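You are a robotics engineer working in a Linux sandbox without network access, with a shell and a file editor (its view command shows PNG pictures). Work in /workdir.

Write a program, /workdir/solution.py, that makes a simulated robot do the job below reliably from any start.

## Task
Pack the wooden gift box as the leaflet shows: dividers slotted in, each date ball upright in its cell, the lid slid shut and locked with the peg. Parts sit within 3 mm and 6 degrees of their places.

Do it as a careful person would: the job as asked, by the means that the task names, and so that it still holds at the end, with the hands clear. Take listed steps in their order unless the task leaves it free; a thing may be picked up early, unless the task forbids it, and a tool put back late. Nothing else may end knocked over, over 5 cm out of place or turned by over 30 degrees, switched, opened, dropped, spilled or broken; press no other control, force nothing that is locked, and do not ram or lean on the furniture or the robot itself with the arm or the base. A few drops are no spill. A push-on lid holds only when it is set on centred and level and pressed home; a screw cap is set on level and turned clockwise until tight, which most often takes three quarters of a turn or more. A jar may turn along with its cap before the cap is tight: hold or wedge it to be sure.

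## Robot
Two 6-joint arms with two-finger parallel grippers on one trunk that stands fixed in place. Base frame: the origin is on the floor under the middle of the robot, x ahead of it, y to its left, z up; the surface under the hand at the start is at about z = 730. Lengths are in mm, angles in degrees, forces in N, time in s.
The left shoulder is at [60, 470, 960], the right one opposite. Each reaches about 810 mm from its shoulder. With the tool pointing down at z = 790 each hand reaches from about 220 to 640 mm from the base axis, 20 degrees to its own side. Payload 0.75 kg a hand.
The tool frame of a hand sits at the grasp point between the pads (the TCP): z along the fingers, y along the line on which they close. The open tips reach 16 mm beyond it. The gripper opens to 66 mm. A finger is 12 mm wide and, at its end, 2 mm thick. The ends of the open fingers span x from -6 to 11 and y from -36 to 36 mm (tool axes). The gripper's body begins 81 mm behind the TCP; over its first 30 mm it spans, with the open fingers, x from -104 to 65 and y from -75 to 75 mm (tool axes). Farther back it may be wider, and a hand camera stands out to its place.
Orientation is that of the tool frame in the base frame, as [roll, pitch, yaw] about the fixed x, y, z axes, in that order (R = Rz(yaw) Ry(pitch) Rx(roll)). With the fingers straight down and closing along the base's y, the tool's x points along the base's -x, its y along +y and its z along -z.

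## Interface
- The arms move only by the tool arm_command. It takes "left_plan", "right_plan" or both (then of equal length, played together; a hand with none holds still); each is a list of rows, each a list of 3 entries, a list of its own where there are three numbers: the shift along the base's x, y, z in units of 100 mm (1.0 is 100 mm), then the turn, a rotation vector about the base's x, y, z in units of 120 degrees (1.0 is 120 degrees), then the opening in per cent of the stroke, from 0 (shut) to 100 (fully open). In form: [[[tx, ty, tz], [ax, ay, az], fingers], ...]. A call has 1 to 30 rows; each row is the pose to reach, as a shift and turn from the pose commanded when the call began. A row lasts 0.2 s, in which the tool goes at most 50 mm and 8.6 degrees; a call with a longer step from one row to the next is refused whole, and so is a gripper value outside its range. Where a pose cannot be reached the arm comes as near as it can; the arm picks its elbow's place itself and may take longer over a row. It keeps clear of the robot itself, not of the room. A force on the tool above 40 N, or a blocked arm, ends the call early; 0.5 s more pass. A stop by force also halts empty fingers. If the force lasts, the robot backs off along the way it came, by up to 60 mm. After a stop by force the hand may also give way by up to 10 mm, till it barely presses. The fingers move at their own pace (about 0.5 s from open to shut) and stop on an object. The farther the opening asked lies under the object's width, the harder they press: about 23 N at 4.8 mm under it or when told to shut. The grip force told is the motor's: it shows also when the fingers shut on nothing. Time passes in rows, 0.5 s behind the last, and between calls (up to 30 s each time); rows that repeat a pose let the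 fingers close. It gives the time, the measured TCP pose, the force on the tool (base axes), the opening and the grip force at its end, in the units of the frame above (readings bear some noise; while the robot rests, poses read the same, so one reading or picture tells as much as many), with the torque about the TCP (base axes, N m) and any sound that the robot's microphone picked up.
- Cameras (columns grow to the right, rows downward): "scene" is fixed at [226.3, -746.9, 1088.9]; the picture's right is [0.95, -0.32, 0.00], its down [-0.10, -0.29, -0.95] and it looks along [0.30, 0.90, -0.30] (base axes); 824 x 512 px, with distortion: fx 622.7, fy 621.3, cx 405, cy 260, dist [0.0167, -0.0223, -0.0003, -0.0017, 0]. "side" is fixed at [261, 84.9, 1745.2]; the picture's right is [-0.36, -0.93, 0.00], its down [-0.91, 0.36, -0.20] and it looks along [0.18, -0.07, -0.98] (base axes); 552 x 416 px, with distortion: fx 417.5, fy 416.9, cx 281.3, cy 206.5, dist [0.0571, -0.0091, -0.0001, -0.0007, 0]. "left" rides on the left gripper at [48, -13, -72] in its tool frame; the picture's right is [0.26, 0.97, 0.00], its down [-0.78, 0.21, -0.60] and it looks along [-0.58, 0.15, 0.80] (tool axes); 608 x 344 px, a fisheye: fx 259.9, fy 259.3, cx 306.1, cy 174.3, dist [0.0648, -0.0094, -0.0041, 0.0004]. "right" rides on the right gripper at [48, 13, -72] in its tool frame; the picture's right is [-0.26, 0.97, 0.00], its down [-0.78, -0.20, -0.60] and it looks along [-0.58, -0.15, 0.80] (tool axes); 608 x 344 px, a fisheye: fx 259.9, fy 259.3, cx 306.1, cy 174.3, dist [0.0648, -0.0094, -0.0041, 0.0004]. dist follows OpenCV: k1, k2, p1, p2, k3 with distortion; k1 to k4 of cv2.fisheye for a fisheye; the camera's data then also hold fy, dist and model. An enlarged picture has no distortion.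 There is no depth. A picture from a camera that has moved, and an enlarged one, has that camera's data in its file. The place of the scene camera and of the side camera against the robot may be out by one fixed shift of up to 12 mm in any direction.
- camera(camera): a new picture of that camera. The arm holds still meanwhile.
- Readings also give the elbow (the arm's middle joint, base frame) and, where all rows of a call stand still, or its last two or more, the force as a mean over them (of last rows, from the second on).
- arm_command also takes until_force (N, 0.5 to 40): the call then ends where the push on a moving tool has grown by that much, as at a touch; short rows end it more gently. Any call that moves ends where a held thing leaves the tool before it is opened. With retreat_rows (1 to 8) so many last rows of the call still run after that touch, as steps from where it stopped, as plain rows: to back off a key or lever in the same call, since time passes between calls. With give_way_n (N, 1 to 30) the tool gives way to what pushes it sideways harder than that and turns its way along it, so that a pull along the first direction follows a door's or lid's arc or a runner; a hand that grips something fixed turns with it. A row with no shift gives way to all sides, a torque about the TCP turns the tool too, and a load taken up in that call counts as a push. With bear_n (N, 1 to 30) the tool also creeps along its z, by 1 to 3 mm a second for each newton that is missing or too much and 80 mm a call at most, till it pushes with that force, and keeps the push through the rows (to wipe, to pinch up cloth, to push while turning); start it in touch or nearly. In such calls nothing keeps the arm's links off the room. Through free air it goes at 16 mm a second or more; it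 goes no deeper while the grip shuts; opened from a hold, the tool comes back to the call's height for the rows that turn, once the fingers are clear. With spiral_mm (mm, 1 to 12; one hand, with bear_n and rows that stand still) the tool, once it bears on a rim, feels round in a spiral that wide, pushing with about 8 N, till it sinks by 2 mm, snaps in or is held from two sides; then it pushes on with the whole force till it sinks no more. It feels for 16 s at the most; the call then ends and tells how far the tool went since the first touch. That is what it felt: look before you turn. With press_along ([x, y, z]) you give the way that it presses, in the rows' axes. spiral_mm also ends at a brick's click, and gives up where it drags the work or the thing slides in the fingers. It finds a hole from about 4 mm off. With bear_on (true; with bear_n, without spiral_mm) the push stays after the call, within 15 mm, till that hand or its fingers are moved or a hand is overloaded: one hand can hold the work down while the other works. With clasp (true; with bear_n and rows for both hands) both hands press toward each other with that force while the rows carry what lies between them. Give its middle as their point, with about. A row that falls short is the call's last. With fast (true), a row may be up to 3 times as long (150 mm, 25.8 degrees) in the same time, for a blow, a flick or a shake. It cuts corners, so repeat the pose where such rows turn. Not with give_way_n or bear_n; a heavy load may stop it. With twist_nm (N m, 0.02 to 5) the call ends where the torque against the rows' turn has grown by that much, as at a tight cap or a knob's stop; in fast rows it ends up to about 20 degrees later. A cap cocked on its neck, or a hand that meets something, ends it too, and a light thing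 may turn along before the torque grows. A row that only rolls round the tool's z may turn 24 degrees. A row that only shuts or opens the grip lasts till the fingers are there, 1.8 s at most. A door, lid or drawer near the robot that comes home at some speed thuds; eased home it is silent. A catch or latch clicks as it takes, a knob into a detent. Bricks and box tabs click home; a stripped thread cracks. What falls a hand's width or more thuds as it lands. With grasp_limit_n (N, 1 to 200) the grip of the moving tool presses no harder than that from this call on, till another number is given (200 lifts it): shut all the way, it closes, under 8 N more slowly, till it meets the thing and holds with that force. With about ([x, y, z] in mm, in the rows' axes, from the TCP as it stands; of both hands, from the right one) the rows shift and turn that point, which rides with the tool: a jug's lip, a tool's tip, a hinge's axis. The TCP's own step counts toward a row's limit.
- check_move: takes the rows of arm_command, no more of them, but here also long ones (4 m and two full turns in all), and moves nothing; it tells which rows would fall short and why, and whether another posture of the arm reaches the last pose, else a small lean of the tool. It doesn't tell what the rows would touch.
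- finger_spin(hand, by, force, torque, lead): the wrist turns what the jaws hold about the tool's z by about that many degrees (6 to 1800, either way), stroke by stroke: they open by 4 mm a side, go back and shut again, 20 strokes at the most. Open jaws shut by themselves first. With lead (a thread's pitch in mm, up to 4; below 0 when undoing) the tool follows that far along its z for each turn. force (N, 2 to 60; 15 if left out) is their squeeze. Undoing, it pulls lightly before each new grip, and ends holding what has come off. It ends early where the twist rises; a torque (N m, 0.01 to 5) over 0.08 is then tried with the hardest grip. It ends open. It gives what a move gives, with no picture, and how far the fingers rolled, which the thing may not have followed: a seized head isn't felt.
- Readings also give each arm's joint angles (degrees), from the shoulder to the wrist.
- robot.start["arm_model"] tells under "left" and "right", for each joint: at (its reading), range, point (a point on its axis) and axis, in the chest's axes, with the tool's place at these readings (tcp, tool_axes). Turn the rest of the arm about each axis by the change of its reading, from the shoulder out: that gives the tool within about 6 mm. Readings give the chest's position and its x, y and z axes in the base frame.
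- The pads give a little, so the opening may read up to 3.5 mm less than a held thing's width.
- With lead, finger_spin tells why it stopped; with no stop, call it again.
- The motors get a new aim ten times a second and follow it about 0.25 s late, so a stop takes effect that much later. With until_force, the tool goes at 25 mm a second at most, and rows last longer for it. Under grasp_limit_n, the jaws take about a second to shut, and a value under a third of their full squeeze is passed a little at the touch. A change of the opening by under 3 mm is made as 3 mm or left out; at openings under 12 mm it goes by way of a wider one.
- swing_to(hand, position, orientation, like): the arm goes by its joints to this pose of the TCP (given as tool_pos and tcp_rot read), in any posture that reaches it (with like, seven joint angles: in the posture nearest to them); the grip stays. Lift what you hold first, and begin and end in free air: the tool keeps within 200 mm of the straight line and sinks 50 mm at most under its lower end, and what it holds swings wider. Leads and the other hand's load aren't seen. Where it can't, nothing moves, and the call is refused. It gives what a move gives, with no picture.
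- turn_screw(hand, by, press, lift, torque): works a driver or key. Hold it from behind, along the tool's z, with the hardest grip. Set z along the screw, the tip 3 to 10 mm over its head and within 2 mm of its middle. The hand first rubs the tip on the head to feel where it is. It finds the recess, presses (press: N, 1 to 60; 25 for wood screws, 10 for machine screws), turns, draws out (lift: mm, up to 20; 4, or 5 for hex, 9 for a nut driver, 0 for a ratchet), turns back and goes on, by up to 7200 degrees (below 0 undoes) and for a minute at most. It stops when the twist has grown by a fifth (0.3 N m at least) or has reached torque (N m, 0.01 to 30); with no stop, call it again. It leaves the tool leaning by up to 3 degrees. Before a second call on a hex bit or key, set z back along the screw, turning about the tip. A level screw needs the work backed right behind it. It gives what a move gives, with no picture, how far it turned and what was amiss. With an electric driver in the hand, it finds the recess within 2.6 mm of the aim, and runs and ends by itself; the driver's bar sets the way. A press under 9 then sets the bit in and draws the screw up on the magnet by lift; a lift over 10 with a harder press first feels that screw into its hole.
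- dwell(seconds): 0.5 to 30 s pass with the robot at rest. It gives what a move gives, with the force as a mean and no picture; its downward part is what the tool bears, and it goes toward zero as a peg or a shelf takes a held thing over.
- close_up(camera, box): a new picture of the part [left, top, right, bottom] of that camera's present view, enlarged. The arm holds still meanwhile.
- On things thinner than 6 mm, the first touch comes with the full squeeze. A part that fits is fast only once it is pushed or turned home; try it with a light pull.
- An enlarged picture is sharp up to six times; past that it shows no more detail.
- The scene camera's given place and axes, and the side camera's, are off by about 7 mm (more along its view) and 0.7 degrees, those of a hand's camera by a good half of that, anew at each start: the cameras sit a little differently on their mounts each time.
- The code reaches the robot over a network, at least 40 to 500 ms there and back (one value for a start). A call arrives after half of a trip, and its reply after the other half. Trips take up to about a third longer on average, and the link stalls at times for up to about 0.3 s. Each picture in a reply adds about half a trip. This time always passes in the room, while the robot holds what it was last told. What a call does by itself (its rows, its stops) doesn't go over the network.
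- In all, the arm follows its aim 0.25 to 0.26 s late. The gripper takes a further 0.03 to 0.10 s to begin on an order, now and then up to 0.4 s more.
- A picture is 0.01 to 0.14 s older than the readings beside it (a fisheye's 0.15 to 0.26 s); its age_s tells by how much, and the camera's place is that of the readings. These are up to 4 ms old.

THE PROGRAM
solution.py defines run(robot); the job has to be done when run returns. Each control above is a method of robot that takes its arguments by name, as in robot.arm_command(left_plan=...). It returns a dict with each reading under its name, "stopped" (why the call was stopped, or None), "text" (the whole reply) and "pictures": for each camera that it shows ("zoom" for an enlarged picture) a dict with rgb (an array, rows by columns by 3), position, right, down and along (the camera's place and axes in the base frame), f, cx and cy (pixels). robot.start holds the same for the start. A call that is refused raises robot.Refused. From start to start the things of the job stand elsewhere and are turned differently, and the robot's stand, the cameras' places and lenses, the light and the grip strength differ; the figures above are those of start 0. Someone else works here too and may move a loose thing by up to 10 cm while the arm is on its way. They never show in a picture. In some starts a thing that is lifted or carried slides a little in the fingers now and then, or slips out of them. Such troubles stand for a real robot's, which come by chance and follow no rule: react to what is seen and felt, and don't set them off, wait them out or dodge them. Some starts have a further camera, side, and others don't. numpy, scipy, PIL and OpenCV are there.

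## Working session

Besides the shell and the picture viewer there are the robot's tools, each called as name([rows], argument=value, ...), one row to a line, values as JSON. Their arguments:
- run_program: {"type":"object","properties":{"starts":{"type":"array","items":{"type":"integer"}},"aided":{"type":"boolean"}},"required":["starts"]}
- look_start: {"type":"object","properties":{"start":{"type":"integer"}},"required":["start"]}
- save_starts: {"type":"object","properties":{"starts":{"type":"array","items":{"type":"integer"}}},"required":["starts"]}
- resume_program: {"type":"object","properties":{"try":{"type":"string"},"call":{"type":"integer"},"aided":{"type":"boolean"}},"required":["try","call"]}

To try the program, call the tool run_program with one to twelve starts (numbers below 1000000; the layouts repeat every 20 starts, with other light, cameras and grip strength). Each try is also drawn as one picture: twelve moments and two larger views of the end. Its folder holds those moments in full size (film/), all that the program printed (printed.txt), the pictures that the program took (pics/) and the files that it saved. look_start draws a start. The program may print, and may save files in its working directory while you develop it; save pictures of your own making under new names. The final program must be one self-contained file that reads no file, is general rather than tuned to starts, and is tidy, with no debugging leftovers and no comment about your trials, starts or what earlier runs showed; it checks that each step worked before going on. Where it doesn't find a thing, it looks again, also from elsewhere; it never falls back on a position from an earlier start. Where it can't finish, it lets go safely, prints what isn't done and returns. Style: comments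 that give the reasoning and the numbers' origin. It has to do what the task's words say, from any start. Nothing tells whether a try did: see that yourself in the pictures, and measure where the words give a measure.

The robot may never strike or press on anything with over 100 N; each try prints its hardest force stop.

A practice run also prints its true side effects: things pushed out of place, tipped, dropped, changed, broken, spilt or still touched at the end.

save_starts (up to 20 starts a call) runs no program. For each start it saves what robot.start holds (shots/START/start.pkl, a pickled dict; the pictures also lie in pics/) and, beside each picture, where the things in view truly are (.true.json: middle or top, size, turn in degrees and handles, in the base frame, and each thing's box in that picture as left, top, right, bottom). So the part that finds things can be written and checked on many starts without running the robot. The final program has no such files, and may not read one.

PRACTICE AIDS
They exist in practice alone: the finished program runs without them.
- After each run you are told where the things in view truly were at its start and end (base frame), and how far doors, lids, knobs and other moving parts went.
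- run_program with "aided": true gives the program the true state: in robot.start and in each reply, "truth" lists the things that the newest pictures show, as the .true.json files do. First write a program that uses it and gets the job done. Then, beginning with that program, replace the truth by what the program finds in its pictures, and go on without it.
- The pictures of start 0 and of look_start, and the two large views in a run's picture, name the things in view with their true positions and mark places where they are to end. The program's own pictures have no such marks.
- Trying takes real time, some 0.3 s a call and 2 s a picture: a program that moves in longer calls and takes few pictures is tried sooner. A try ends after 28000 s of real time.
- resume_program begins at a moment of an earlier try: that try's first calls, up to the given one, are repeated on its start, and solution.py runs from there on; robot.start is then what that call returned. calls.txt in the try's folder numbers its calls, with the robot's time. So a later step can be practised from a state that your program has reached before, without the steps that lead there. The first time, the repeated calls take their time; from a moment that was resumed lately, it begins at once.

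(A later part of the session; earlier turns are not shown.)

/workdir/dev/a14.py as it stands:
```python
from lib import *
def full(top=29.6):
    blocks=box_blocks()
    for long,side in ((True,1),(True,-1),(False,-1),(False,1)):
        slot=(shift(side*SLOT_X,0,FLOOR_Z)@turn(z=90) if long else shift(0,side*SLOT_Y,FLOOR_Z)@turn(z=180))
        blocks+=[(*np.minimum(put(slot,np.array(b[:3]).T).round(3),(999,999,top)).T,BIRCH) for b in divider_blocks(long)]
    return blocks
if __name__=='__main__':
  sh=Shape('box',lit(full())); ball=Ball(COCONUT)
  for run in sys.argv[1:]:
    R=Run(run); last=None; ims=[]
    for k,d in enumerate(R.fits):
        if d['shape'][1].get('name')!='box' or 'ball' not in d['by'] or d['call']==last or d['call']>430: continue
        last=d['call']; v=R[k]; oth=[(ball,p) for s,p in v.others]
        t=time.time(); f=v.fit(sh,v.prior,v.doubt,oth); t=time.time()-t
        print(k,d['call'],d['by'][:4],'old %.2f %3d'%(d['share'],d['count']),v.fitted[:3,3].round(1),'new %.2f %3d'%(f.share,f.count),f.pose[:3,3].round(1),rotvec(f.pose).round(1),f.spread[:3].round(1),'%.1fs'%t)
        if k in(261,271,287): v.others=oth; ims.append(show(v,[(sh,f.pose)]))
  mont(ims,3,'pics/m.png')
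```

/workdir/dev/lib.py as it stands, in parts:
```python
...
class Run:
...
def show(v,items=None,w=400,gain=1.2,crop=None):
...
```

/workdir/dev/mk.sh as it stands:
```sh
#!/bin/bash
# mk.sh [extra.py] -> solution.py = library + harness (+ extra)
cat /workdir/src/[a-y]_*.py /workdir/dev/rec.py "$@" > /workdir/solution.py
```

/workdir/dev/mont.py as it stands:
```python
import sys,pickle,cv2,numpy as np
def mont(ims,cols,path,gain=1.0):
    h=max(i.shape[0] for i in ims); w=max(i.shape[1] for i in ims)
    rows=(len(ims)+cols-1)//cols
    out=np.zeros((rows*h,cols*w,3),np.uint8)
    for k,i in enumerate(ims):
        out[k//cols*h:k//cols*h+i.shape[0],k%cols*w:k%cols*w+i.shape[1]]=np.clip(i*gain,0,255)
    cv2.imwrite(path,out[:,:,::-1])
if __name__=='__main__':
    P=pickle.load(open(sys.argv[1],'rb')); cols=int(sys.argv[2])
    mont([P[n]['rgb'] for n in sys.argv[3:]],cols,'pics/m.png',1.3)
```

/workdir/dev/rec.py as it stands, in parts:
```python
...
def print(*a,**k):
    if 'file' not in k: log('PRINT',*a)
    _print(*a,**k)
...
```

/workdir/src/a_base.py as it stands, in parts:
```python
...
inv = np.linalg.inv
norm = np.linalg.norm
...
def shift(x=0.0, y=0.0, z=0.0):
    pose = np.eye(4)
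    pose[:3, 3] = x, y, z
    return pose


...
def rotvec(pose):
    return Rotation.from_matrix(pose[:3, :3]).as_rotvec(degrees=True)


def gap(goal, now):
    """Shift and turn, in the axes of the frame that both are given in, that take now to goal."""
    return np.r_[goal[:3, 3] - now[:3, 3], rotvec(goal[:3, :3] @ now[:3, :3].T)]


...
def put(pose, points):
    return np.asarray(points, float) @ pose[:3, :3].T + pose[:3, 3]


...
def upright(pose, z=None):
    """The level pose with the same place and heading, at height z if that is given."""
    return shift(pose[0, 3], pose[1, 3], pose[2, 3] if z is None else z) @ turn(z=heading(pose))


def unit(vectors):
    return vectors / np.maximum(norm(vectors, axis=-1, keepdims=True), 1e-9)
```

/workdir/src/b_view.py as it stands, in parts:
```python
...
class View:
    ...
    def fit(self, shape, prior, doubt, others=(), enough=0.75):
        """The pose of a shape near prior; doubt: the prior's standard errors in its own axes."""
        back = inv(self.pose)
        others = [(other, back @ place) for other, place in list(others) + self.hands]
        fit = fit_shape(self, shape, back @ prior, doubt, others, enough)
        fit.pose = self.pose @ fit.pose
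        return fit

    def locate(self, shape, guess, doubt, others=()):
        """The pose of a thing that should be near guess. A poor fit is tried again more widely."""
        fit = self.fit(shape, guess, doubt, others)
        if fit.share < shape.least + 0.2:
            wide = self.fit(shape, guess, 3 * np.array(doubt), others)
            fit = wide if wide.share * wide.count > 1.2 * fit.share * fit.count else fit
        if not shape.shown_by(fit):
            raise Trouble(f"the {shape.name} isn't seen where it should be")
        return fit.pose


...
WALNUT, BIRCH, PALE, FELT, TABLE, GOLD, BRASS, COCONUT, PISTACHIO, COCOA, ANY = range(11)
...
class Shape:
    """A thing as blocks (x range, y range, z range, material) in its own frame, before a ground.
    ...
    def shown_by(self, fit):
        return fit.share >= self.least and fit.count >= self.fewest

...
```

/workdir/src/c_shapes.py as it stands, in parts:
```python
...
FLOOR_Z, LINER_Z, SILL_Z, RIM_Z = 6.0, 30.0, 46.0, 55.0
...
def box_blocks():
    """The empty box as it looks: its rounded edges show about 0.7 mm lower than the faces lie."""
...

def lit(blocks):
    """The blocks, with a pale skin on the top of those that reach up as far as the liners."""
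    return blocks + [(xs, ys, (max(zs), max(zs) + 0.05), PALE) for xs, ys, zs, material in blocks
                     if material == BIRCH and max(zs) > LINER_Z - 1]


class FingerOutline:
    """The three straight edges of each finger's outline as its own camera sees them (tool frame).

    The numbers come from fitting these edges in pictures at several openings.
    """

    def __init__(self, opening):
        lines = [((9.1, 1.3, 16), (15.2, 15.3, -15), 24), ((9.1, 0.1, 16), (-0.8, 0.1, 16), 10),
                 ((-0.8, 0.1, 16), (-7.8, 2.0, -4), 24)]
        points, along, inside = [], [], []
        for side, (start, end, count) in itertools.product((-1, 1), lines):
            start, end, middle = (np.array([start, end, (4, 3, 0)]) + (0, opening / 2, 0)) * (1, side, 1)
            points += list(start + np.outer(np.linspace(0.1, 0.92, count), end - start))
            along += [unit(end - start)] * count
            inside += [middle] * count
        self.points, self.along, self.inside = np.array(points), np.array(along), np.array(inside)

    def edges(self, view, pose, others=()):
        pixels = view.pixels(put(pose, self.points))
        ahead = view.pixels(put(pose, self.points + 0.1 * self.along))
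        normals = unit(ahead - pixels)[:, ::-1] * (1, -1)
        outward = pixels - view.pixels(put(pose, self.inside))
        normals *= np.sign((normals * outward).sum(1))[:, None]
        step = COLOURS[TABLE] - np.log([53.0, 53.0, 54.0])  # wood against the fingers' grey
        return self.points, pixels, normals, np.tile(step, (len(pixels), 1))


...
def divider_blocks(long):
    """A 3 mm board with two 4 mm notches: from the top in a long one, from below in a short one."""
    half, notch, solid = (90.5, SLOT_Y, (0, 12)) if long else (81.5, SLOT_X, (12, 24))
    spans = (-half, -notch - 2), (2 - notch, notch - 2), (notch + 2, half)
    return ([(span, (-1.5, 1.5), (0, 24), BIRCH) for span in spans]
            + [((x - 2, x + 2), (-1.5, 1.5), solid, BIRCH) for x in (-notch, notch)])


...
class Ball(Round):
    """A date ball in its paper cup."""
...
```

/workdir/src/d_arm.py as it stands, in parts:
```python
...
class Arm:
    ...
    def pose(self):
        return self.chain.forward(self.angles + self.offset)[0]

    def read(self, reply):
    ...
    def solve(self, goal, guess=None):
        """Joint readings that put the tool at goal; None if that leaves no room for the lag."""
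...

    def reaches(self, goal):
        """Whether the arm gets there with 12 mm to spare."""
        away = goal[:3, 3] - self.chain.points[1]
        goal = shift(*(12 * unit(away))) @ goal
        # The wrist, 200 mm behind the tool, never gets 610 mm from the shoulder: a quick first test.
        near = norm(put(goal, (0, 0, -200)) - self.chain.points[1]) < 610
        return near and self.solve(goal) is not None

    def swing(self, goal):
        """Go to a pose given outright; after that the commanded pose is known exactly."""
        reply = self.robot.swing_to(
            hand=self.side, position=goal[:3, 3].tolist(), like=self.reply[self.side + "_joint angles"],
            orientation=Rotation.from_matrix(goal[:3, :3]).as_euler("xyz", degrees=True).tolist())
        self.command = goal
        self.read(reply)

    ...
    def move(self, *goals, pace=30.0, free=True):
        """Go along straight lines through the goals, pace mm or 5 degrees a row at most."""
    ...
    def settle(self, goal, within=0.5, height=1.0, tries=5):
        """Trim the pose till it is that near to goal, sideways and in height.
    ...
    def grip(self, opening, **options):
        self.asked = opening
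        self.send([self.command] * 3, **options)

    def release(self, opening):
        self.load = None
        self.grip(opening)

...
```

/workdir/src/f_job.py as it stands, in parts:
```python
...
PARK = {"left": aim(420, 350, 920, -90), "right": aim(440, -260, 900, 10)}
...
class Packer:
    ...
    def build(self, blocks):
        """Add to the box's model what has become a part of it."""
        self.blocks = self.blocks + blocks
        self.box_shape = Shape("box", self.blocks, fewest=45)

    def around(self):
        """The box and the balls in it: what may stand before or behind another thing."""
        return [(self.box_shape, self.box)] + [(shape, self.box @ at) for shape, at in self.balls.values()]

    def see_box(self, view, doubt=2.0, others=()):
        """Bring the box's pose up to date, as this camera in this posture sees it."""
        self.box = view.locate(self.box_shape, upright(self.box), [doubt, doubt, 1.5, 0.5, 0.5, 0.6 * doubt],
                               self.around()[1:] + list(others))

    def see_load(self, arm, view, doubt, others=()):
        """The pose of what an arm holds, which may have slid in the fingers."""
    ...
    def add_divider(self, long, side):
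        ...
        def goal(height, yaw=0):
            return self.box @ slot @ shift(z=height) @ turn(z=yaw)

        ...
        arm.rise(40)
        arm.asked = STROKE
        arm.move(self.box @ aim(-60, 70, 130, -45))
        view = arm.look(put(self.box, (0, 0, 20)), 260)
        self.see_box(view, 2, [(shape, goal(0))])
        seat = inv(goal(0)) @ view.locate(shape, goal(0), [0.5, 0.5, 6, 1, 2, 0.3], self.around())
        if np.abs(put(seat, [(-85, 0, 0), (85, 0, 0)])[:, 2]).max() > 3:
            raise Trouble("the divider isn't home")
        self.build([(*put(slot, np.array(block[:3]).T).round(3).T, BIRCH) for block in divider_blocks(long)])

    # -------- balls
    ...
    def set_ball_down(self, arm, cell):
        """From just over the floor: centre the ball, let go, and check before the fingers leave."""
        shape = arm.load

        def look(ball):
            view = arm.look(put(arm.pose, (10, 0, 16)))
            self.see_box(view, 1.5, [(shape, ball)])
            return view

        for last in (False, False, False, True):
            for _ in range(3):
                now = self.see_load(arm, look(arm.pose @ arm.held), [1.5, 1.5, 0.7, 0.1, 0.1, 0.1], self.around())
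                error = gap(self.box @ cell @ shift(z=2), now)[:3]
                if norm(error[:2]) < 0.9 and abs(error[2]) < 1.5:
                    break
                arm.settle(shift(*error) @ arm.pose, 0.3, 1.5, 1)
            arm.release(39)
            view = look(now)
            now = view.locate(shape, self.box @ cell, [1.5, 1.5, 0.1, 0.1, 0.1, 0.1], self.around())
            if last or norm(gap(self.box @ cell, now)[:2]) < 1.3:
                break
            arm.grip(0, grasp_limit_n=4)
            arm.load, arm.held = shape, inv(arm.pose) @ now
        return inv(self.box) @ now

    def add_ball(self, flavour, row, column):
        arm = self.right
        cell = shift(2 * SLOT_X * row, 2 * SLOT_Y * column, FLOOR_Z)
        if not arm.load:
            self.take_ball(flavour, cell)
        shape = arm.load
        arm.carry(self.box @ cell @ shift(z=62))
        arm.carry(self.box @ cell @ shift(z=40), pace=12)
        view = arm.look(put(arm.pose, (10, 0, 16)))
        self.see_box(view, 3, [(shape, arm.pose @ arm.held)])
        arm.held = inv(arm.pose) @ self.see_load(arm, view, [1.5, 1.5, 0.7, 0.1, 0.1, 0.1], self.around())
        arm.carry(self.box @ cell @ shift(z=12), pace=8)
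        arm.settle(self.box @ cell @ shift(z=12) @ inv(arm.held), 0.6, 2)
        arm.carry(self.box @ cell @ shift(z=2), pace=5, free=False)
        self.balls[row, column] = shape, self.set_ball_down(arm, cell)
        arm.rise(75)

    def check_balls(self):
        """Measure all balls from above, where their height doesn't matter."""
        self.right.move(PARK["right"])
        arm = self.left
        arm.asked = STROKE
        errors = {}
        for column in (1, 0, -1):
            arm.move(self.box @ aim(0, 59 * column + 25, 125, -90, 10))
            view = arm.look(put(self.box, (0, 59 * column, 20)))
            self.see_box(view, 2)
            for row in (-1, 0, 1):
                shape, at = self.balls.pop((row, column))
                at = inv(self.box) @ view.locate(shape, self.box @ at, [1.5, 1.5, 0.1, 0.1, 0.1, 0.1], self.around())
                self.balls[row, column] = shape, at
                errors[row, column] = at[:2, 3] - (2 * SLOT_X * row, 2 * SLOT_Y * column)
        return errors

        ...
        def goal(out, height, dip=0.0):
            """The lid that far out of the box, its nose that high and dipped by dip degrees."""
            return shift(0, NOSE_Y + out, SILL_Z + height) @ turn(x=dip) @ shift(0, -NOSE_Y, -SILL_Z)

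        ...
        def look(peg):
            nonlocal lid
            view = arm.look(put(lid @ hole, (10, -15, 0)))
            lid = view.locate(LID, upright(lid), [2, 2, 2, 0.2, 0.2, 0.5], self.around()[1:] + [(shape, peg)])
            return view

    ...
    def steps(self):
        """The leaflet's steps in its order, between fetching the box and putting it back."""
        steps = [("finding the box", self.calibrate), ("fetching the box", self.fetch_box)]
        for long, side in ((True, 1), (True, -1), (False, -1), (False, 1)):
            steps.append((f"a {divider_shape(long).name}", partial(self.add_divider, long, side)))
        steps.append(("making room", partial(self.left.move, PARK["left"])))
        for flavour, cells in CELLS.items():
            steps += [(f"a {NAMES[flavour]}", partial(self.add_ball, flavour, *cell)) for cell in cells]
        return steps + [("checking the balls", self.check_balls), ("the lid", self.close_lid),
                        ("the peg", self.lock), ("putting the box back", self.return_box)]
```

View /workdir/pics/m.png

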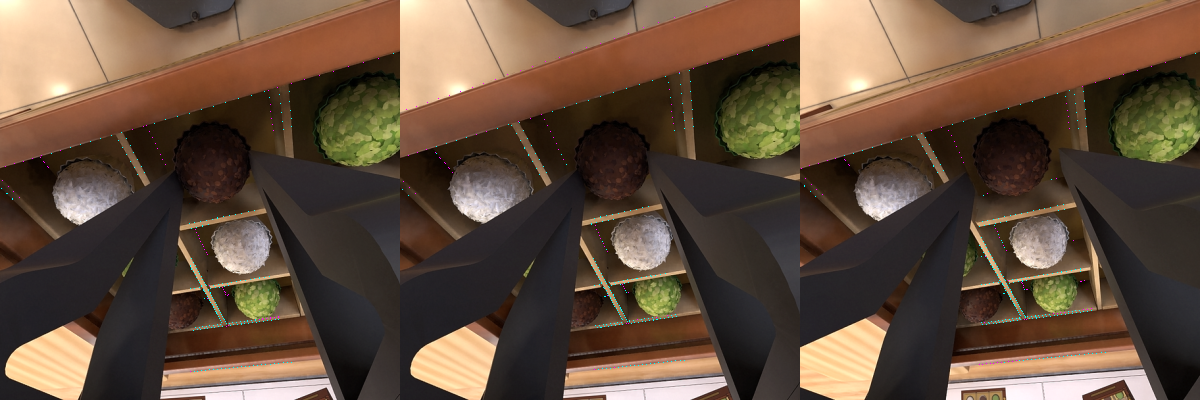

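```bash
cd /workdir && cat > dev/a15.py <<'E'
from lib import *
from a14 import full
B=full(); n0=len(box_blocks())
for run in sys.argv[1:]:
    R=Run(run); last=None; D=[]
    for k,d in enumerate(R.fits):
        if d['shape'][1].get('name')!='box' or 'ball' in d['by'] or d['call']==last or d['call']>200 or d['share']<.5: continue
        last=d['call']; v=R[k]; sh=Shape('box',lit(B[:len(v.shape.low)]))
        f=v.fit(sh,v.prior,v.doubt,v.others)
        D.append((len(v.shape.low),d['by'][:5],d['share'],f.share,*gap(f.pose,v.fitted)))
    for key in sorted(set(x[:2] for x in D)):
        a=np.array([x[2:] for x in D if x[:2]==key]); print(run,key,len(a),a.mean(0),'max',np.abs(a[:,2:5]).max(0),'min share',a[:,1].min().round(2))
E
python3 dev/a15.py 018_start5 018_start3 | cut -c1-170
```

```text
018_start5 (20, 'add_d') 1 [ 0.88  0.71  0.06 -0.05 -0.14 -0.01 -0.02  0.  ] max [0.06 0.05 0.14] min share 0.71
018_start5 (20, 'calib') 5 [ 0.88  0.72  0.22 -0.18 -0.36 -0.04  0.03 -0.04] max [0.79 0.76 1.18] min share 0.68
018_start5 (20, 'drag_') 2 [ 0.89  0.7   0.16 -0.19 -0.24  0.04 -0.02  0.08] max [0.27 0.31 0.32] min share 0.7
018_start5 (20, 'find_') 2 [ 0.87  0.47  8.56  0.89  3.14  1.09 -0.04 -0.14] max [17.05  1.68  6.7 ] min share 0.28
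018_start5 (20, 'measu') 8 [ 0.98  0.84 -0.26 -0.05  0.11 -0.01 -0.34  0.09] max [0.41 0.11 0.24] min share 0.8
018_start5 (25, 'add_d') 1 [ 0.9   0.8   0.18 -0.06 -0.21 -0.05  0.01 -0.  ] max [0.18 0.06 0.21] min share 0.8
018_start5 (25, 'measu') 3 [ 0.88  0.85  0.16 -0.07  0.04 -0.2   0.35 -0.03] max [0.18 0.14 0.06] min share 0.82
018_start5 (30, 'add_d') 1 [ 0.89  0.83  0.2  -0.04 -0.23 -0.03 -0.03 -0.01] max [0.2  0.04 0.23] min share 0.83
018_start5 (30, 'measu') 4 [ 0.92  0.9  -0.04  0.25  0.02 -0.42  0.13 -0.06] max [0.1  0.77 0.78] min share 0.82
018_start5 (35, 'add_d') 1 [ 0.9   0.83  0.11 -0.1  -0.09  0.03  0.06  0.03] max [0.11 0.1  0.09] min share 0.83
018_start5 (35, 'measu') 7 [ 0.96  0.89  0.02 -0.15  0.02 -0.01  0.05  0.  ] max [0.06 0.19 0.09] min share 0.85
018_start5 (40, 'find<') 1 [ 0.86  0.81 -0.03  0.04  0.01  0.06  0.04 -0.02] max [0.03 0.04 0.01] min share 0.81
018_start3 (20, 'add_d') 1 [ 0.83  0.7   0.05 -0.06 -0.15  0.02 -0.01  0.01] max [0.05 0.06 0.15] min share 0.7
018_start3 (20, 'calib') 5 [ 0.85  0.68  0.53  0.05 -0.64  0.19  0.11  0.21] max [2.24 1.9  2.24] min share 0.59
018_start3 (20, 'drag_') 2 [ 0.91  0.71  0.03 -0.1  -0.13  0.05 -0.05 -0.01] max [0.1  0.23 0.22] min share 0.69
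018_start3 (20, 'find_') 2 [ 0.82  0.63  0.43 -1.66 -2.18  0.57 -0.61  0.04] max [0.52 3.17 3.74] min share 0.59
018_start3 (20, 'measu') 8 [ 0.96  0.72 -0.08  0.06 -0.06  0.01 -0.06 -0.02] max [0.36 0.31 0.16] min share 0.7
018_start3 (25, 'add_d') 1 [ 0.83  0.76  0.02 -0.01  0.09  0.02  0.15  0.04] max [0.02 0.01 0.09] min share 0.76
018_start3 (25, 'measu') 5 [ 0.9   0.84  0.15 -0.03 -0.02 -0.1   0.18  0.01] max [0.17 0.08 0.13] min share 0.77
018_start3 (30, 'add_d') 1 [ 0.84  0.79 -0.01 -0.01  0.12  0.06  0.17  0.04] max [0.01 0.01 0.12] min share 0.79
018_start3 (30, 'measu') 8 [ 0.92  0.89 -0.04  0.22  0.12 -0.29  0.13 -0.05] max [0.09 0.34 0.29] min share 0.82
018_start3 (35, 'add_d') 1 [ 0.87  0.83  0.08 -0.    0.01  0.06  0.11  0.04] max [0.08 0.   0.01] min share 0.83
018_start3 (35, 'measu') 7 [ 0.93  0.89  0.07 -0.1  -0.04 -0.02  0.02  0.01] max [0.1  0.12 0.07] min share 0.86
```

```bash
cd /workdir && cat > dev/a16.py <<'E'
from lib import *
from a14 import full
B=full(); ball=Ball(COCONUT)
S={'all':Shape('box',lit(B)),'div':Shape('box',B[:20]+lit(B[20:]))}
for run in sys.argv[1:]:
    R=Run(run); last=None; D={n:[] for n in S}; G=[]; g=0
    for k,d in enumerate(R.fits):
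        if d['shape'][1].get('name')!='box' or 'ball' not in d['by'] or d['call']==last or d['call']>428: continue
        last=d['call']; v=R[k]; oth=[(ball,p) for s,p in v.others]; g+=d['by'][:3]=='add'; G.append(g)
        for n,sh in S.items():
            f=v.fit(sh,upright(v.prior),v.doubt,oth); D[n].append((f.share,f.count,*f.pose[:3,3],*rotvec(f.pose)))
    G=np.array(G)
    for n in S:
        a=np.array(D[n]); res=np.vstack([a[G==g]-a[G==g].mean(0) for g in set(G)])
        print(run,n,'share',a[:,0].mean().round(2),a[:,0].min().round(2),'count',a[:,1].min(),'sd',res[:,2:].std(0))
    print(np.abs(np.array(D['all'])-np.array(D['div']))[:,2:].max(0))
E
python3 dev/a16.py 018_start5 018_start3 | cut -c1-170
```

```text
018_start5 all share 0.85 0.72 count 318.0 sd [0.24 0.24 0.36 0.11 0.08 0.06]
018_start5 div share 0.88 0.78 count 301.0 sd [0.46 0.29 0.47 0.12 0.17 0.12]
[3.08 1.22 2.36 0.27 1.15 0.65]
018_start3 all share 0.84 0.64 count 391.0 sd [0.37 0.24 0.32 0.12 0.17 0.09]
018_start3 div share 0.88 0.65 count 279.0 sd [0.46 0.33 0.42 0.11 0.19 0.1 ]
[2.76 1.21 2.24 0.26 1.14 0.47]
```

```bash
cd /workdir && python3 - <<'E'
s=open('src/c_shapes.py').read()
a=s.index("def lit(blocks)"); b=s.index("class FingerOutline")
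s=s[:a]+'''def pale_tops(blocks):
    """Pale skins for the tops of liners and dividers: the clearest lines in a packed box."""
    return [(xs, ys, (min(max(zs), 29.6), min(max(zs), 29.6) + 0.05), PALE) for xs, ys, zs, material in blocks
            if material == BIRCH and max(zs) > LINER_Z - 1]


'''+s[b:]
open('src/c_shapes.py','w').write(s)
s=open('src/d_arm.py').read()
a=s.index("    def reaches"); b=s.index("    def swing")
s=s[:a]+'''    def reaches(self, goal):
        """Whether the arm gets there with 12 mm to spare, both farther out and nearer in."""
        spare = 12 * unit(goal[:3, 3] - self.chain.points[1])
        # The wrist, 200 mm behind the tool, never gets 600 mm from the shoulder: a quick first test.
        return (norm(put(goal, (0, 0, -200)) - self.chain.points[1]) < 600
                and all(self.solve(shift(*by) @ goal) is not None for by in (spare, -spare)))

'''+s[b:]
open('src/d_arm.py','w').write(s)
s=open('src/b_view.py').read()
old=s[s.index("    def locate"):s.index("        if not shape.shown_by(fit):")]
new='''    def locate(self, shape, guess, doubt, others=(), wider=3.0):
        """The pose of a thing that should be near guess. A poor fit is tried again more widely."""
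        fit = self.fit(shape, guess, doubt, others)
        if fit.share < shape.least + 0.22:
            wide = self.fit(shape, guess, np.multiply(wider, doubt), others)
            if wide.share > fit.share + 0.1 and wide.count > fit.count:
                fit = wide
'''
s=s.replace(old,new); open('src/b_view.py','w').write(s)
s=open('src/f_job.py').read()
s=s.replace('''                               self.around()[1:] + list(others))

    def see_load''','''                               self.around()[1:] + list(others), wider=[3, 3, 2, 1, 1, 2])

    def see_load''')
s=s.replace('''        self.build([(*put(slot, np.array(block[:3]).T).round(3).T, BIRCH) for block in divider_blocks(long)])
''','''        # Like the liners, it looks a little lower than it is.
        self.build([(*put(slot, np.array(block[:3]).T).round(3).clip(max=(99, 99, 29.6)).T, BIRCH)
                    for block in divider_blocks(long)])

    def finish_dividers(self):
        self.left.move(PARK["left"])
        self.build(pale_tops(self.blocks))
''')
s=s.replace('partial(self.left.move, PARK["left"])','self.finish_dividers')
old=s[s.index("        for last in (False, False, False, True):"):s.index("    def add_ball")]
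new='''        for last in (False, False, True):
            for _ in range(3):
                now = self.see_load(arm, look(arm.pose @ arm.held), [1.5, 1.5, 0.7, 0.1, 0.1, 0.1], self.around())
                error = gap(self.box @ cell @ shift(z=2), now)[:3]
                if norm(error[:2]) < 0.9 and abs(error[2]) < 1.5:
                    break
                arm.settle(shift(*error) @ arm.pose, 0.3, 1.5, 1)
            arm.release(39)
            fit = look(now).fit(shape, self.box @ cell, [1.5, 1.5, 0.1, 0.1, 0.1, 0.1], self.around(), 0.5)
            if last or not shape.shown_by(fit) or norm(gap(self.box @ cell, fit.pose)[:2]) < 1.3:
                break
            arm.grip(0, grasp_limit_n=4)
            if arm.opening < 27:
                arm.grip(39)
                break
            arm.load, arm.held = shape, inv(arm.pose) @ fit.pose
        return inv(self.box) @ fit.pose

'''
s=s.replace(old,new)
s=s.replace("at = inv(self.box) @ view.locate(shape, self.box @ at, [1.5, 1.5, 0.1, 0.1, 0.1, 0.1], self.around())","at = inv(self.box) @ view.fit(shape, self.box @ at, [1.5, 1.5, 0.1, 0.1, 0.1, 0.1], self.around()).pose")
open('src/f_job.py','w').write(s)
E
dev/mk.sh
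```

```text
(no output)
```

run_program(starts=[3,5,0,9], aided=true)

```text
start 3: the program ran to its end; ended at 719 s after 503 calls; force stops 0; side effects: none; picture: runs/019_start3/film.png
truly, at the start (base frame, mm): wooden gift box middle [479.0, 50.0, 757.0], turned -89.0 degrees; long divider middle [419.0, 290.0, 752.0], turned -90.0 degrees; short divider middle [355.0, 290.0, 752.0], turned -90.0 degrees; long divider middle [451.0, 290.0, 752.0], turned -90.0 degrees; short divider middle [387.0, 290.0, 752.0], turned -90.0 degrees; coconut date ball middle [448.0, -135.0, 756.0], turned -90.0 degrees; coconut date ball middle [448.0, -205.0, 756.0], turned -90.0 degrees; coconut date ball middle [448.0, -275.0, 756.0], turned -90.0 degrees; pistachio date ball middle [523.0, -135.0, 756.0], turned -90.0 degrees; pistachio date ball middle [523.0, -205.0, 756.0], turned -90.0 degrees; pistachio date ball middle [523.0, -275.0, 756.0], turned -90.0 degrees; cocoa date ball middle [598.0, -135.0, 756.0], turned -90.0 degrees; cocoa date ball middle [598.0, -205.0, 756.0], turned -90.0 degrees; cocoa date ball middle [598.0, -275.0, 756.0], turned -90.0 degrees; sliding window lid middle [570.0, 290.0, 757.0], turned -90.0 degrees; brass peg middle [383.0, -291.0, 760.0], turned -90.0 degrees
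truly, at the end (base frame, mm): wooden gift box middle [390.0, 28.0, 757.0], turned -87.0 degrees; long divider middle [364.0, 25.0, 748.0], turned -87.0 degrees; short divider middle [388.0, 55.0, 748.0], turned 3.0 degrees; long divider middle [417.0, 27.0, 748.0], turned -87.0 degrees; short divider middle [391.0, -4.0, 748.0], turned 3.0 degrees; coconut date ball middle [340.0, -35.0, 752.0], turned -129.0 degrees; coconut date ball middle [391.0, 26.0, 752.0], turned -122.0 degrees; coconut date ball middle [441.0, 88.0, 752.0], turned -64.0 degrees; pistachio date ball middle [443.0, 28.0, 752.0], turned -133.0 degrees; pistachio date ball middle [393.0, -31.0, 752.0], turned -27.0 degrees; pistachio date ball middle [334.0, 82.0, 752.0], turned -109.0 degrees; cocoa date ball middle [598.0, -135.0, 756.0], turned -90.0 degrees; cocoa date ball middle [599.0, -205.0, 756.0], turned -87.0 degrees; cocoa date ball middle [445.0, -32.0, 752.0], turned -147.0 degrees; sliding window lid middle [570.0, 290.0, 757.0], turned -90.0 degrees; brass peg middle [383.0, -291.0, 760.0], turned -90.0 degrees
Trouble with a cocoa ball: the cocoa ball isn't seen where it should be.
Trouble with a cocoa ball: the cocoa ball isn't seen where it should be.
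Trouble with a cocoa ball: the cocoa ball isn't seen where it should be.
Trouble with a cocoa ball: the cocoa ball isn't seen where it should be.
Trouble with a cocoa ball: the cocoa ball isn't seen where it should be.
Not done from 14 a cocoa ball

start 5: the program ran to its end; ended at 1001 s after 593 calls; force stops 0; side effects: none; picture: runs/019_start5/film.png
truly, at the start (base frame, mm): wooden gift box middle [537.0, 49.0, 757.0], turned -80.0 degrees; long divider middle [411.0, 308.0, 752.0], turned -88.0 degrees; short divider middle [347.0, 306.0, 752.0], turned -88.0 degrees; long divider middle [443.0, 309.0, 752.0], turned -88.0 degrees; short divider middle [379.0, 307.0, 752.0], turned -88.0 degrees; coconut date ball middle [445.0, -146.0, 756.0], turned -93.0 degrees; coconut date ball middle [442.0, -216.0, 756.0], turned -93.0 degrees; coconut date ball middle [439.0, -286.0, 756.0], turned -93.0 degrees; pistachio date ball middle [520.0, -150.0, 756.0], turned -93.0 degrees; pistachio date ball middle [517.0, -219.0, 756.0], turned -93.0 degrees; pistachio date ball middle [514.0, -289.0, 756.0], turned -93.0 degrees; cocoa date ball middle [595.0, -153.0, 756.0], turned -93.0 degrees; cocoa date ball middle [592.0, -223.0, 756.0], turned -93.0 degrees; cocoa date ball middle [589.0, -293.0, 756.0], turned -93.0 degrees; sliding window lid middle [562.0, 313.0, 757.0], turned -88.0 degrees; brass peg middle [373.0, -298.0, 760.0], turned -93.0 degrees
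truly, at the end (base frame, mm): wooden gift box middle [375.0, 41.0, 757.0], turned -87.0 degrees; long divider middle [348.0, 37.0, 748.0], turned -87.0 degrees; short divider middle [373.0, 68.0, 748.0], turned 3.0 degrees; long divider middle [401.0, 40.0, 748.0], turned -87.0 degrees; short divider middle [377.0, 9.0, 748.0], turned 3.0 degrees; coconut date ball middle [326.0, -23.0, 752.0], turned -131.0 degrees; coconut date ball middle [376.0, 39.0, 752.0], turned -124.0 degrees; coconut date ball middle [426.0, 102.0, 752.0], turned -76.0 degrees; pistachio date ball middle [429.0, 41.0, 752.0], turned -136.0 degrees; pistachio date ball middle [378.0, -20.0, 752.0], turned -28.0 degrees; pistachio date ball middle [318.0, 96.0, 752.0], turned -108.0 degrees; cocoa date ball middle [373.0, 98.0, 752.0], turned -81.0 degrees; cocoa date ball middle [322.0, 37.0, 752.0], turned -115.0 degrees; cocoa date ball middle [431.0, -18.0, 752.0], turned -138.0 degrees; sliding window lid middle [373.0, 76.0, 783.0], turned -87.0 degrees; brass peg middle [373.0, -298.0, 760.0], turned -93.0 degrees
Trouble with a coconut ball: the right arm doesn't reach [ 432. -295.  768.].
Trouble with the lid: the lid isn't seen where it should be.
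Trouble with the lid: the lid isn't seen where it should be.
Trouble with the lid: the lid isn't shut.
Trouble with the lid: no lid is to be seen.
Trouble with the lid: no lid is to be seen.
Not done from 17 the lid

start 0: the program ran to its end; ended at 1040 s after 592 calls; force stops 0; side effects: none; picture: runs/019_start0/film.png
truly, at the start (base frame, mm): wooden gift box middle [487.0, 42.0, 757.0], turned -94.0 degrees; long divider middle [408.0, 293.0, 752.0], turned -85.0 degrees; short divider middle [344.0, 287.0, 752.0], turned -85.0 degrees; long divider middle [440.0, 296.0, 752.0], turned -85.0 degrees; short divider middle [376.0, 290.0, 752.0], turned -85.0 degrees; coconut date ball middle [420.0, -154.0, 756.0], turned -88.0 degrees; coconut date ball middle [423.0, -224.0, 756.0], turned -88.0 degrees; coconut date ball middle [425.0, -294.0, 756.0], turned -88.0 degrees; pistachio date ball middle [495.0, -151.0, 756.0], turned -88.0 degrees; pistachio date ball middle [498.0, -221.0, 756.0], turned -88.0 degrees; pistachio date ball middle [500.0, -291.0, 756.0], turned -88.0 degrees; cocoa date ball middle [570.0, -148.0, 756.0], turned -88.0 degrees; cocoa date ball middle [573.0, -218.0, 756.0], turned -88.0 degrees; cocoa date ball middle [575.0, -288.0, 756.0], turned -88.0 degrees; sliding window lid middle [558.0, 308.0, 757.0], turned -85.0 degrees; brass peg middle [361.0, -311.0, 760.0], turned -88.0 degrees
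truly, at the end (base frame, mm): wooden gift box middle [378.0, 37.0, 757.0], turned -89.0 degrees; long divider middle [352.0, 34.0, 748.0], turned -89.0 degrees; short divider middle [378.0, 64.0, 748.0], turned 1.0 degrees; long divider middle [405.0, 34.0, 748.0], turned -89.0 degrees; short divider middle [379.0, 5.0, 748.0], turned 1.0 degrees; coconut date ball middle [325.0, -25.0, 752.0], turned -128.0 degrees; coconut date ball middle [379.0, 34.0, 752.0], turned -125.0 degrees; coconut date ball middle [432.0, 95.0, 752.0], turned -63.0 degrees; pistachio date ball middle [433.0, 35.0, 752.0], turned -125.0 degrees; pistachio date ball middle [378.0, -24.0, 752.0], turned -26.0 degrees; pistachio date ball middle [323.0, 91.0, 752.0], turned -109.0 degrees; cocoa date ball middle [379.0, 94.0, 752.0], turned -69.0 degrees; cocoa date ball middle [325.0, 33.0, 752.0], turned -113.0 degrees; cocoa date ball middle [433.0, -26.0, 752.0], turned -133.0 degrees; sliding window lid middle [576.0, 307.0, 757.0], turned -85.0 degrees; brass peg middle [361.0, -311.0, 760.0], turned -88.0 degrees
Trouble with a short divider: the fingers didn't get the short divider.
Trouble with a short divider: the fingers didn't get the short divider.
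Trouble with a cocoa ball: the right arm was stopped: stopped in row 7 (right hand): the held thing left the tool; the commanded pose is now the measured one.
Trouble with the lid: the lid isn't seen where it should be.
Trouble with the lid: the lid isn't seen where it should be.
Trouble with the lid: the lid isn't seen where it should be.
Trouble with the lid: the lid isn't seen where it should be.
Trouble with the lid: the lid isn't seen where it should be.
Not done from 17 the lid

start 9: the program ran to its end; ended at 448 s after 297 calls; force stops 0; side effects: none; picture: runs/019_start9/film.png
truly, at the start (base frame, mm): wooden gift box middle [474.0, 68.0, 757.0], turned -94.0 degrees; long divider middle [401.0, 326.0, 752.0], turned -93.0 degrees; short divider middle [338.0, 329.0, 752.0], turned -93.0 degrees; long divider middle [433.0, 324.0, 752.0], turned -93.0 degrees; short divider middle [369.0, 327.0, 752.0], turned -93.0 degrees; coconut date ball middle [438.0, -146.0, 756.0], turned -88.0 degrees; coconut date ball middle [440.0, -216.0, 756.0], turned -88.0 degrees; coconut date ball middle [442.0, -286.0, 756.0], turned -88.0 degrees; pistachio date ball middle [513.0, -144.0, 756.0], turned -88.0 degrees; pistachio date ball middle [515.0, -214.0, 756.0], turned -88.0 degrees; pistachio date ball middle [517.0, -284.0, 756.0], turned -88.0 degrees; cocoa date ball middle [588.0, -142.0, 756.0], turned -88.0 degrees; cocoa date ball middle [590.0, -212.0, 756.0], turned -88.0 degrees; cocoa date ball middle [592.0, -282.0, 756.0], turned -88.0 degrees; sliding window lid middle [552.0, 319.0, 757.0], turned -93.0 degrees; brass peg middle [377.0, -302.0, 760.0], turned -88.0 degrees
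truly, at the end (base frame, mm): wooden gift box middle [381.0, 33.0, 757.0], turned -90.0 degrees; long divider middle [355.0, 30.0, 748.0], turned -90.0 degrees; short divider middle [381.0, 59.0, 748.0], turned 0.0 degrees; long divider middle [408.0, 30.0, 748.0], turned -90.0 degrees; short divider middle [382.0, 0.0, 748.0], turned 0.0 degrees; coconut date ball middle [438.0, -146.0, 756.0], turned -88.0 degrees; coconut date ball middle [440.0, -216.0, 756.0], turned -88.0 degrees; coconut date ball middle [442.0, -286.0, 756.0], turned -88.0 degrees; pistachio date ball middle [513.0, -144.0, 756.0], turned -88.0 degrees; pistachio date ball middle [515.0, -214.0, 756.0], turned -88.0 degrees; pistachio date ball middle [517.0, -284.0, 756.0], turned -88.0 degrees; cocoa date ball middle [588.0, -142.0, 756.0], turned -88.0 degrees; cocoa date ball middle [590.0, -212.0, 756.0], turned -88.0 degrees; cocoa date ball middle [592.0, -282.0, 756.0], turned -88.0 degrees; sliding window lid middle [562.0, 318.0, 757.0], turned -93.0 degrees; brass peg middle [377.0, -302.0, 760.0], turned -88.0 degrees
Trouble with a short divider: the short divider isn't seen where it should be.
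Trouble with a short divider: the short divider isn't seen where it should be.
Trouble with a short divider: the short divider isn't seen where it should be.
Trouble with a short divider: the fingers didn't get the short divider.
Trouble with a coconut ball: the right arm doesn't reach [ 437. -286.  770.].
Trouble with a coconut ball: the right arm doesn't reach [ 437. -286.  770.].
Trouble with a coconut ball: the right arm doesn't reach [ 437. -286.  770.].
Trouble with a coconut ball: the right arm doesn't reach [ 436. -286.  770.].
Trouble with a coconut ball: the right arm doesn't reach [ 437. -286.  770.].
Not done from 7 a coconut ball
```

```bash
cd /workdir; t(){ grep -B$3 "PRINT" runs/$1/log.txt | grep -v get_clear | cut -c1-140 | sed -n "$2"; echo; }; t 019_start3 1,8p 7; t 019_start9 1,48p 8 | grep -v "^--" | grep -v "find_div"; grep CAL runs/019_*/log.txt
```

```text
413 #283 look<set_ball_down box 0.92 485 [-0.3 -1.2 -0.4  0.1 -0.2  0. ] @ [382.9  26.  729.3]
413 #284 set_ball_down<add_ball cocoa_ball 0.30 9 [ 0.9 -0.6  0.1  0.   0.   0. ] @ [331.9  25.8 738.2]
413 #285 set_ball_down<add_ball cocoa_ball 0.41 11 [-2.   1.1  6.7  0.  -0.   0. ] @ [328.8  27.3 744.8]
414   move r move<settle [333.6  22.5 754.8] by 8.6 miss [-0.2  1.9  1.8] F [-5.4 -8.1 -0.9]
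415 #286 look<set_ball_down box 0.96 478 [ 0.2 -0.4  0.  -0.3 -0.2 -0. ] @ [383.2  25.6 729.4]
415 #287 set_ball_down<add_ball cocoa_ball 0.18 5 [ 3.9  0.9  0.9 -0.   0.   0. ] @ [333.7  26.6 739.8]
415 #288 set_ball_down<add_ball cocoa_ball 0.29 7 [2.  1.8 2.6 0.  0.  0. ] @ [331.7  27.3 741.6]
415 PRINT Trouble with a cocoa ball: the cocoa ball isn't seen where it should be.

97   move l move<take [469.9 311.1 811. ] by 134.2 miss [ 0.3 -0.4  0.4] F [ 0.8 -0.4  0.9]
98 #73 take<take_divider short_divider 0.47 92 [ 1.  -0.7 -0.2  0.   0.   0. ] @ [470.7 315.  739.8]
98 #74 take<take_divider short_divider 0.50 93 [ 1.3 -0.7 -0.3  0.   0.   0. ] @ [470.8 315.3 739.7]
98 PRINT Trouble with a short divider: the short divider isn't seen where it should be.
112   move l move<take [470.2 310.  811. ] by 133.0 miss [ 0.3  1.3 -0.4] F [-7.7  2.9  0.4]
113 #88 take<take_divider short_divider 0.48 92 [ 0.9 -0.3 -0.2  0.   0.   0.1] @ [470.6 313.9 739.8]
113 #89 take<take_divider short_divider 0.48 92 [ 1.9 -0.3 -0.6  0.  -0.   0.1] @ [470.7 314.8 739.4]
113 PRINT Trouble with a short divider: the short divider isn't seen where it should be.
127   move l move<take [470.5 312.4 811. ] by 132.3 miss [-0.  -0.6 -0.1] F [ 3.2 -0.7  0.3]
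128 #101 take<take_divider short_divider 0.49 94 [ 1.  -0.4 -0.4 -0.1  0.   0. ] @ [471.1 316.4 739.6]
128 #102 take<take_divider short_divider 0.51 94 [ 1.3 -0.4 -0.4  0.  -0.   0. ] @ [471.1 316.7 739.6]
128 PRINT Trouble with a short divider: the short divider isn't seen where it should be.
146   move l move<settle [470.6 313.6 765.8] by 3.4 miss [ 2.1 -0.6  2.6] F [ 2.  -0.9  6. ]
147   move l move<settle [470.6 313.6 765.8] by 3.4 miss [ 1.8 -0.6  2.7] F [ 4.2 -2.8  6.2]
148   move l move<settle [470.6 313.6 765.8] by 3.3 miss [ 1.8 -0.6  2.6] F [-2.3 -0.2  6.2]
149   move l move<settle [470.6 313.6 765.8] by 3.2 miss [ 1.9 -0.6  2.6] F [ 2.4 -0.7  8.7]
150 #118 take<take_divider short_divider 0.54 49 [-0.   0.3 -0.  -0.   0.   0. ] @ [470.4 316.6 739.8]
150 #119 take<take_divider short_divider 0.54 49 [-0.   0.3 -0.  -0.   0.   0. ] @ [470.4 316.6 739.8]
151 grip left 0 -> 0.0 19.2
152 grip left 22 -> 22.1 0.0
152 PRINT Trouble with a short divider: the fingers didn't get the short divider.
224 STEP 7 a coconut ball t=338
225   move r move<search [ 490. -215.  890.] by 70.6 miss [ 0.8  0.5 -0.8] F [ 4.2  2.1 -0.8]
226 #177 find_round<find coconut_ball 0.70 69 [ 1.4 -2.4 -0.  -0.   0.   0. ] @ [ 440.4 -284.9  740. ]
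226 #178 find_round<find coconut_ball 0.25 25 [ 6.7  2.   0.5 -0.   0.  -0. ] @ [ 726.2 -207.   740.5]
226 #179 find_round<find coconut_ball 0.09 6 [-11.2  -3.8  -1.1   0.   -0.   -0. ] @ [ 696.3 -139.3  738.9]
226 #180 find_round<find coconut_ball 0.11 11 [ 2.7 -1.5  0.2  0.   0.   0. ] @ [ 717.7 -170.   740.2]
227   move r move<take [ 438.2 -286.   812.3] by 117.4 miss [1.5 0.6 3. ] F [-2.  -1.8 -2.6]
228 #181 take<take_ball coconut_ball 0.81 64 [-1.5 -0.4  2.5  0.  -0.  -0. ] @ [ 438.9 -284.9  742.5]

runs/019_start0/log.txt:19 CAL [-0.7 -0.1  0.2  1.8  0.4 -0.9] [-0.4 -0.1  0.4  0.9 -0.7 -2.9]
runs/019_start3/log.txt:19 CAL [ 1.9  0.4  0.2 -5.6  0.7  7.9] [ 1.9  0.4 -0.4 -3.8  0.2  1. ]
runs/019_start5/log.txt:19 CAL [ 1.2  0.3 -0.4  0.  -3.6  2.5] [ 0.7  0.4 -0.1 -5.   1.1 -0.6]
runs/019_start9/log.txt:19 CAL [ 0.4 -0.1  0.4 -0.9  0.5 -0.5] [ 0.1 -0.5  0.5  0.5 -0.4 -1.4]
```

```bash
cd /workdir && cat > dev/v.py <<'E'
from lib import *
w=int(sys.argv[1]); ims=[]
for n in sys.argv[3:]:
    if 'start' in n: R=Run(n); tag=n; continue
    v=R[int(n)]; im=show(v,w=w); cv2.putText(im,tag[9:]+'#'+n+' %.2f'%v.share,(4,14),0,.5,(255,255,255)); ims.append(im)
mont(ims,int(sys.argv[2]),'/workdir/pics/m.png'); print('drawn')
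E
grep -A14 "^96 " runs/019_start9/log.txt | head -12 | cut -c1-130; grep -B6 "PRINT" runs/019_start0/log.txt | grep -v get_clear | cut -c1-140 | sed -n '15,38p'; grep -B5 "PRINT" runs/019_start5/log.txt | grep -v get_clear | cut -c1-140 | sed -n '8,28p'
```

```text
96 #61 find_dividers<find short_divider 0.97 174 [-0.  -0.4  0.4  0.   0.  -0.5] @ [366.4 330.  740.4]
96 #62 find_dividers<find short_divider 0.99 178 [-0.4  0.  -0.6  0.  -0.1 -0. ] @ [366.3 327.6 739.8]
96 #63 find_dividers<find short_divider 0.88 127 [-0.  -0.6  0.4 -0.1  0.  -0.5] @ [334.6 331.  740.4]
96 #64 find_dividers<find short_divider 0.93 136 [ 2.   0.3 -2.  -0.1 -0.1 -0. ] @ [334.3 329.  738.4]
96 #65 find_dividers<find short_divider 0.77 157 [-0.  -0.9 -0.5 -6.  -0.  -0.4] @ [469.9 311.  739.5]
96 #66 find_dividers<find short_divider 0.75 153 [-1.9  0.   0.6 -0.8  0.  -0. ] @ [470.  314.1 740.1]
96 #67 find_dividers<find short_divider 0.00 0 [ 0. -0.  0.  0.  0.  0.] @ [309. 204. 740.]
96 #68 find_dividers<find long_divider 0.00 0 [ 0. -0.  0. -0.  0.  0.] @ [295.1 161.2 740. ]
96 #69 find_dividers<find short_divider 0.05 6 [-0.  -2.9 -0.2  0.1  0.  -0.3] @ [237.8 345.5 739.8]
96 #70 find_dividers<find long_divider 0.04 4 [-0.   0.2  0.4 -0.   0.  -0. ] @ [245.7 389.8 740.2]
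96 #71 find_dividers<find short_divider 0.00 0 [-0. -0.  0.  0.  0.  0.] @ [223. 342. 740.]
96 #72 find_dividers<find long_divider 0.00 0 [0. 0. 0. 0. 0. 0.] @ [223.3 350.  740. ]
137 PRINT Trouble with a short divider: the fingers didn't get the short divider.
--
458   move r move<take [ 569.  -149.9  813. ] by 129.5 miss [-0.7  0.4 -1.5] F [-2.1 -1.2 -1.2]
459 #288 take<take_ball cocoa_ball 0.88 70 [ 0.2 -0.4 -0.3 -0.   0.   0. ] @ [ 568.8 -149.2  740.1]
460   move r move<take [ 569.  -150.3  767.7] by 43.8 miss [-0.1  0.3 -0.2] F [-0.5 -0.5 -2.4]
461 #289 take<take_ball cocoa_ball 0.76 61 [-0.   0.6 -0.5  0.   0.   0. ] @ [ 568.9 -148.7  739.6]
462 grip right 0 -> 33.5 2.2
463 STOP arm_command stopped in row 7 (right hand): the held thing left the tool; the commanded pose is now the measured one
463 PRINT Trouble with a cocoa ball: the right arm was stopped: stopped in row 7 (right hand): the held thing left the tool; the commanded p
--
506 #314 find_lid<find lid 0.55 351 [ 0.4 -0.8 -1.4  0.4 -0.3  0.1] @ [576.5 302.3 702.6]
507   move l move<take [570.  400.2 815.1] by 114.5 miss [-0.1 -0.9 -0.3] F [-5.1  0.9 -1.1]
508 #315 take<take_lid lid 0.74 143 [-1.9  0.2  2.5  0.3 -0.1 -0.4] @ [574.6 302.3 705.1]
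509   move l move<take [568.7 399.9 773. ] by 41.8 miss [ 1.1 -0.1  1.2] F [-6.8  1.4  1. ]
510   move l move<settle [568.7 399.9 773. ] by 1.7 miss [ 0.4  0.2 -0.8] F [ 2.3 -0.6 -2. ]
511 #316 take<take_lid lid 0.84 42 [ 0.   0.2  0.3  0.   0.  -0.1] @ [574.5 302.5 705.3]
511 PRINT Trouble with the lid: the lid isn't seen where it should be.
--
524 #318 find_lid<find lid 0.54 352 [ 0.2  0.5 -1.7  0.3 -0.3  0.2] @ [576.2 302.  702.3]
525   move l move<take [569.7 399.8 814.8] by 118.0 miss [ 0.7 -0.2  0.7] F [-11.3   0.9  -0.8]
526 #319 take<take_lid lid 0.78 151 [-1.4  0.6  2.6  0.3 -0.1 -0.4] @ [574.7 302.4 704.9]
527   move l move<take [568.8 400.  772.9] by 42.6 miss [1.6 0.7 0.7] F [ 3.3 -0.9 -1.1]
528   move l settle<take [568.8 400.  773.6] by 1.7 miss [ 0.5  0.4 -0.2] F [-2.   0.5  0.2]
529 #320 take<take_lid lid 0.88 44 [0.  0.2 0.2 0.  0.  0. ] @ [574.7 302.6 705.2]
473   move l move<take [574.8 396.1 816. ] by 115.9 miss [ 1.9 -0.8  0.3] F [-5.2  1.2  0.3]
474 #311 take<take_lid lid 0.86 160 [-3.  -0.   2.3  0.3 -0.1 -0.2] @ [568.6 298.  705.8]
475   move l move<take [572.  395.7 773.8] by 42.8 miss [-0.2  0.3  1.6] F [ 0.6 -0.2  1.1]
476   move l move<settle [572.  395.7 773.8] by 1.7 miss [ 0.6 -0.2 -0. ] F [ 6.5 -1.9 -0.1]
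477 #312 take<take_lid lid 0.79 38 [ 0.  -0.1  0.1  0.   0.   0.2] @ [568.6 297.9 705.9]
477 PRINT Trouble with the lid: the lid isn't seen where it should be.
--
497   move l settle<take [571.2 395.6 775.3] by 0.9 miss [ 0.3 -0.7  0.2] F [-6.3  1.4  0.2]
498 #316 take<take_lid lid 1.00 59 [-0.  -0.   0.1  0.   0.  -0. ] @ [567.6 297.9 707.2]
499 grip left 0 -> 13.4 32.4
500   move l move<rise [571.5 395.  820.6] by 45.0 miss [-1.1  0.7 -3. ] F [11.1 -0.7 -3.6]
501 #317 take_lid<close_lid lid 0.82 27 [0.  0.4 0.6 0.4 0.1 0. ] @ [566.  299.2 749.4]
501 PRINT Trouble with the lid: the lid isn't seen where it should be.
--
551   move r move<close_lid [380.  -90.2 855.6] by 90.6 miss [-0.4 -1.1 -0. ] F [ 0.8  0.9 -1.3]
552   move r move<close_lid [377.8 -19.  877. ] by 75.4 miss [-1.2  0.3 -2.2] F [-1.7 -2.7 -3. ]
553 #351 close_lid<<module> box 0.97 1461 [ 3.1  0.5  2.8  0.3 -0.1 -0.2] @ [379.   31.4 729.8]
553 #352 close_lid<<module> lid 0.35 187 [-0.4 -1.2 -0.2 -0.1 -0.   0.2] @ [378.6  30.2 729.6]
553 #353 close_lid<<module> lid 0.66 392 [-0.6 31.1 -0.   0.1  0.2  0.4] @ [377.5  62.5 730. ]
553 PRINT Trouble with the lid: the lid isn't shut.
--
```

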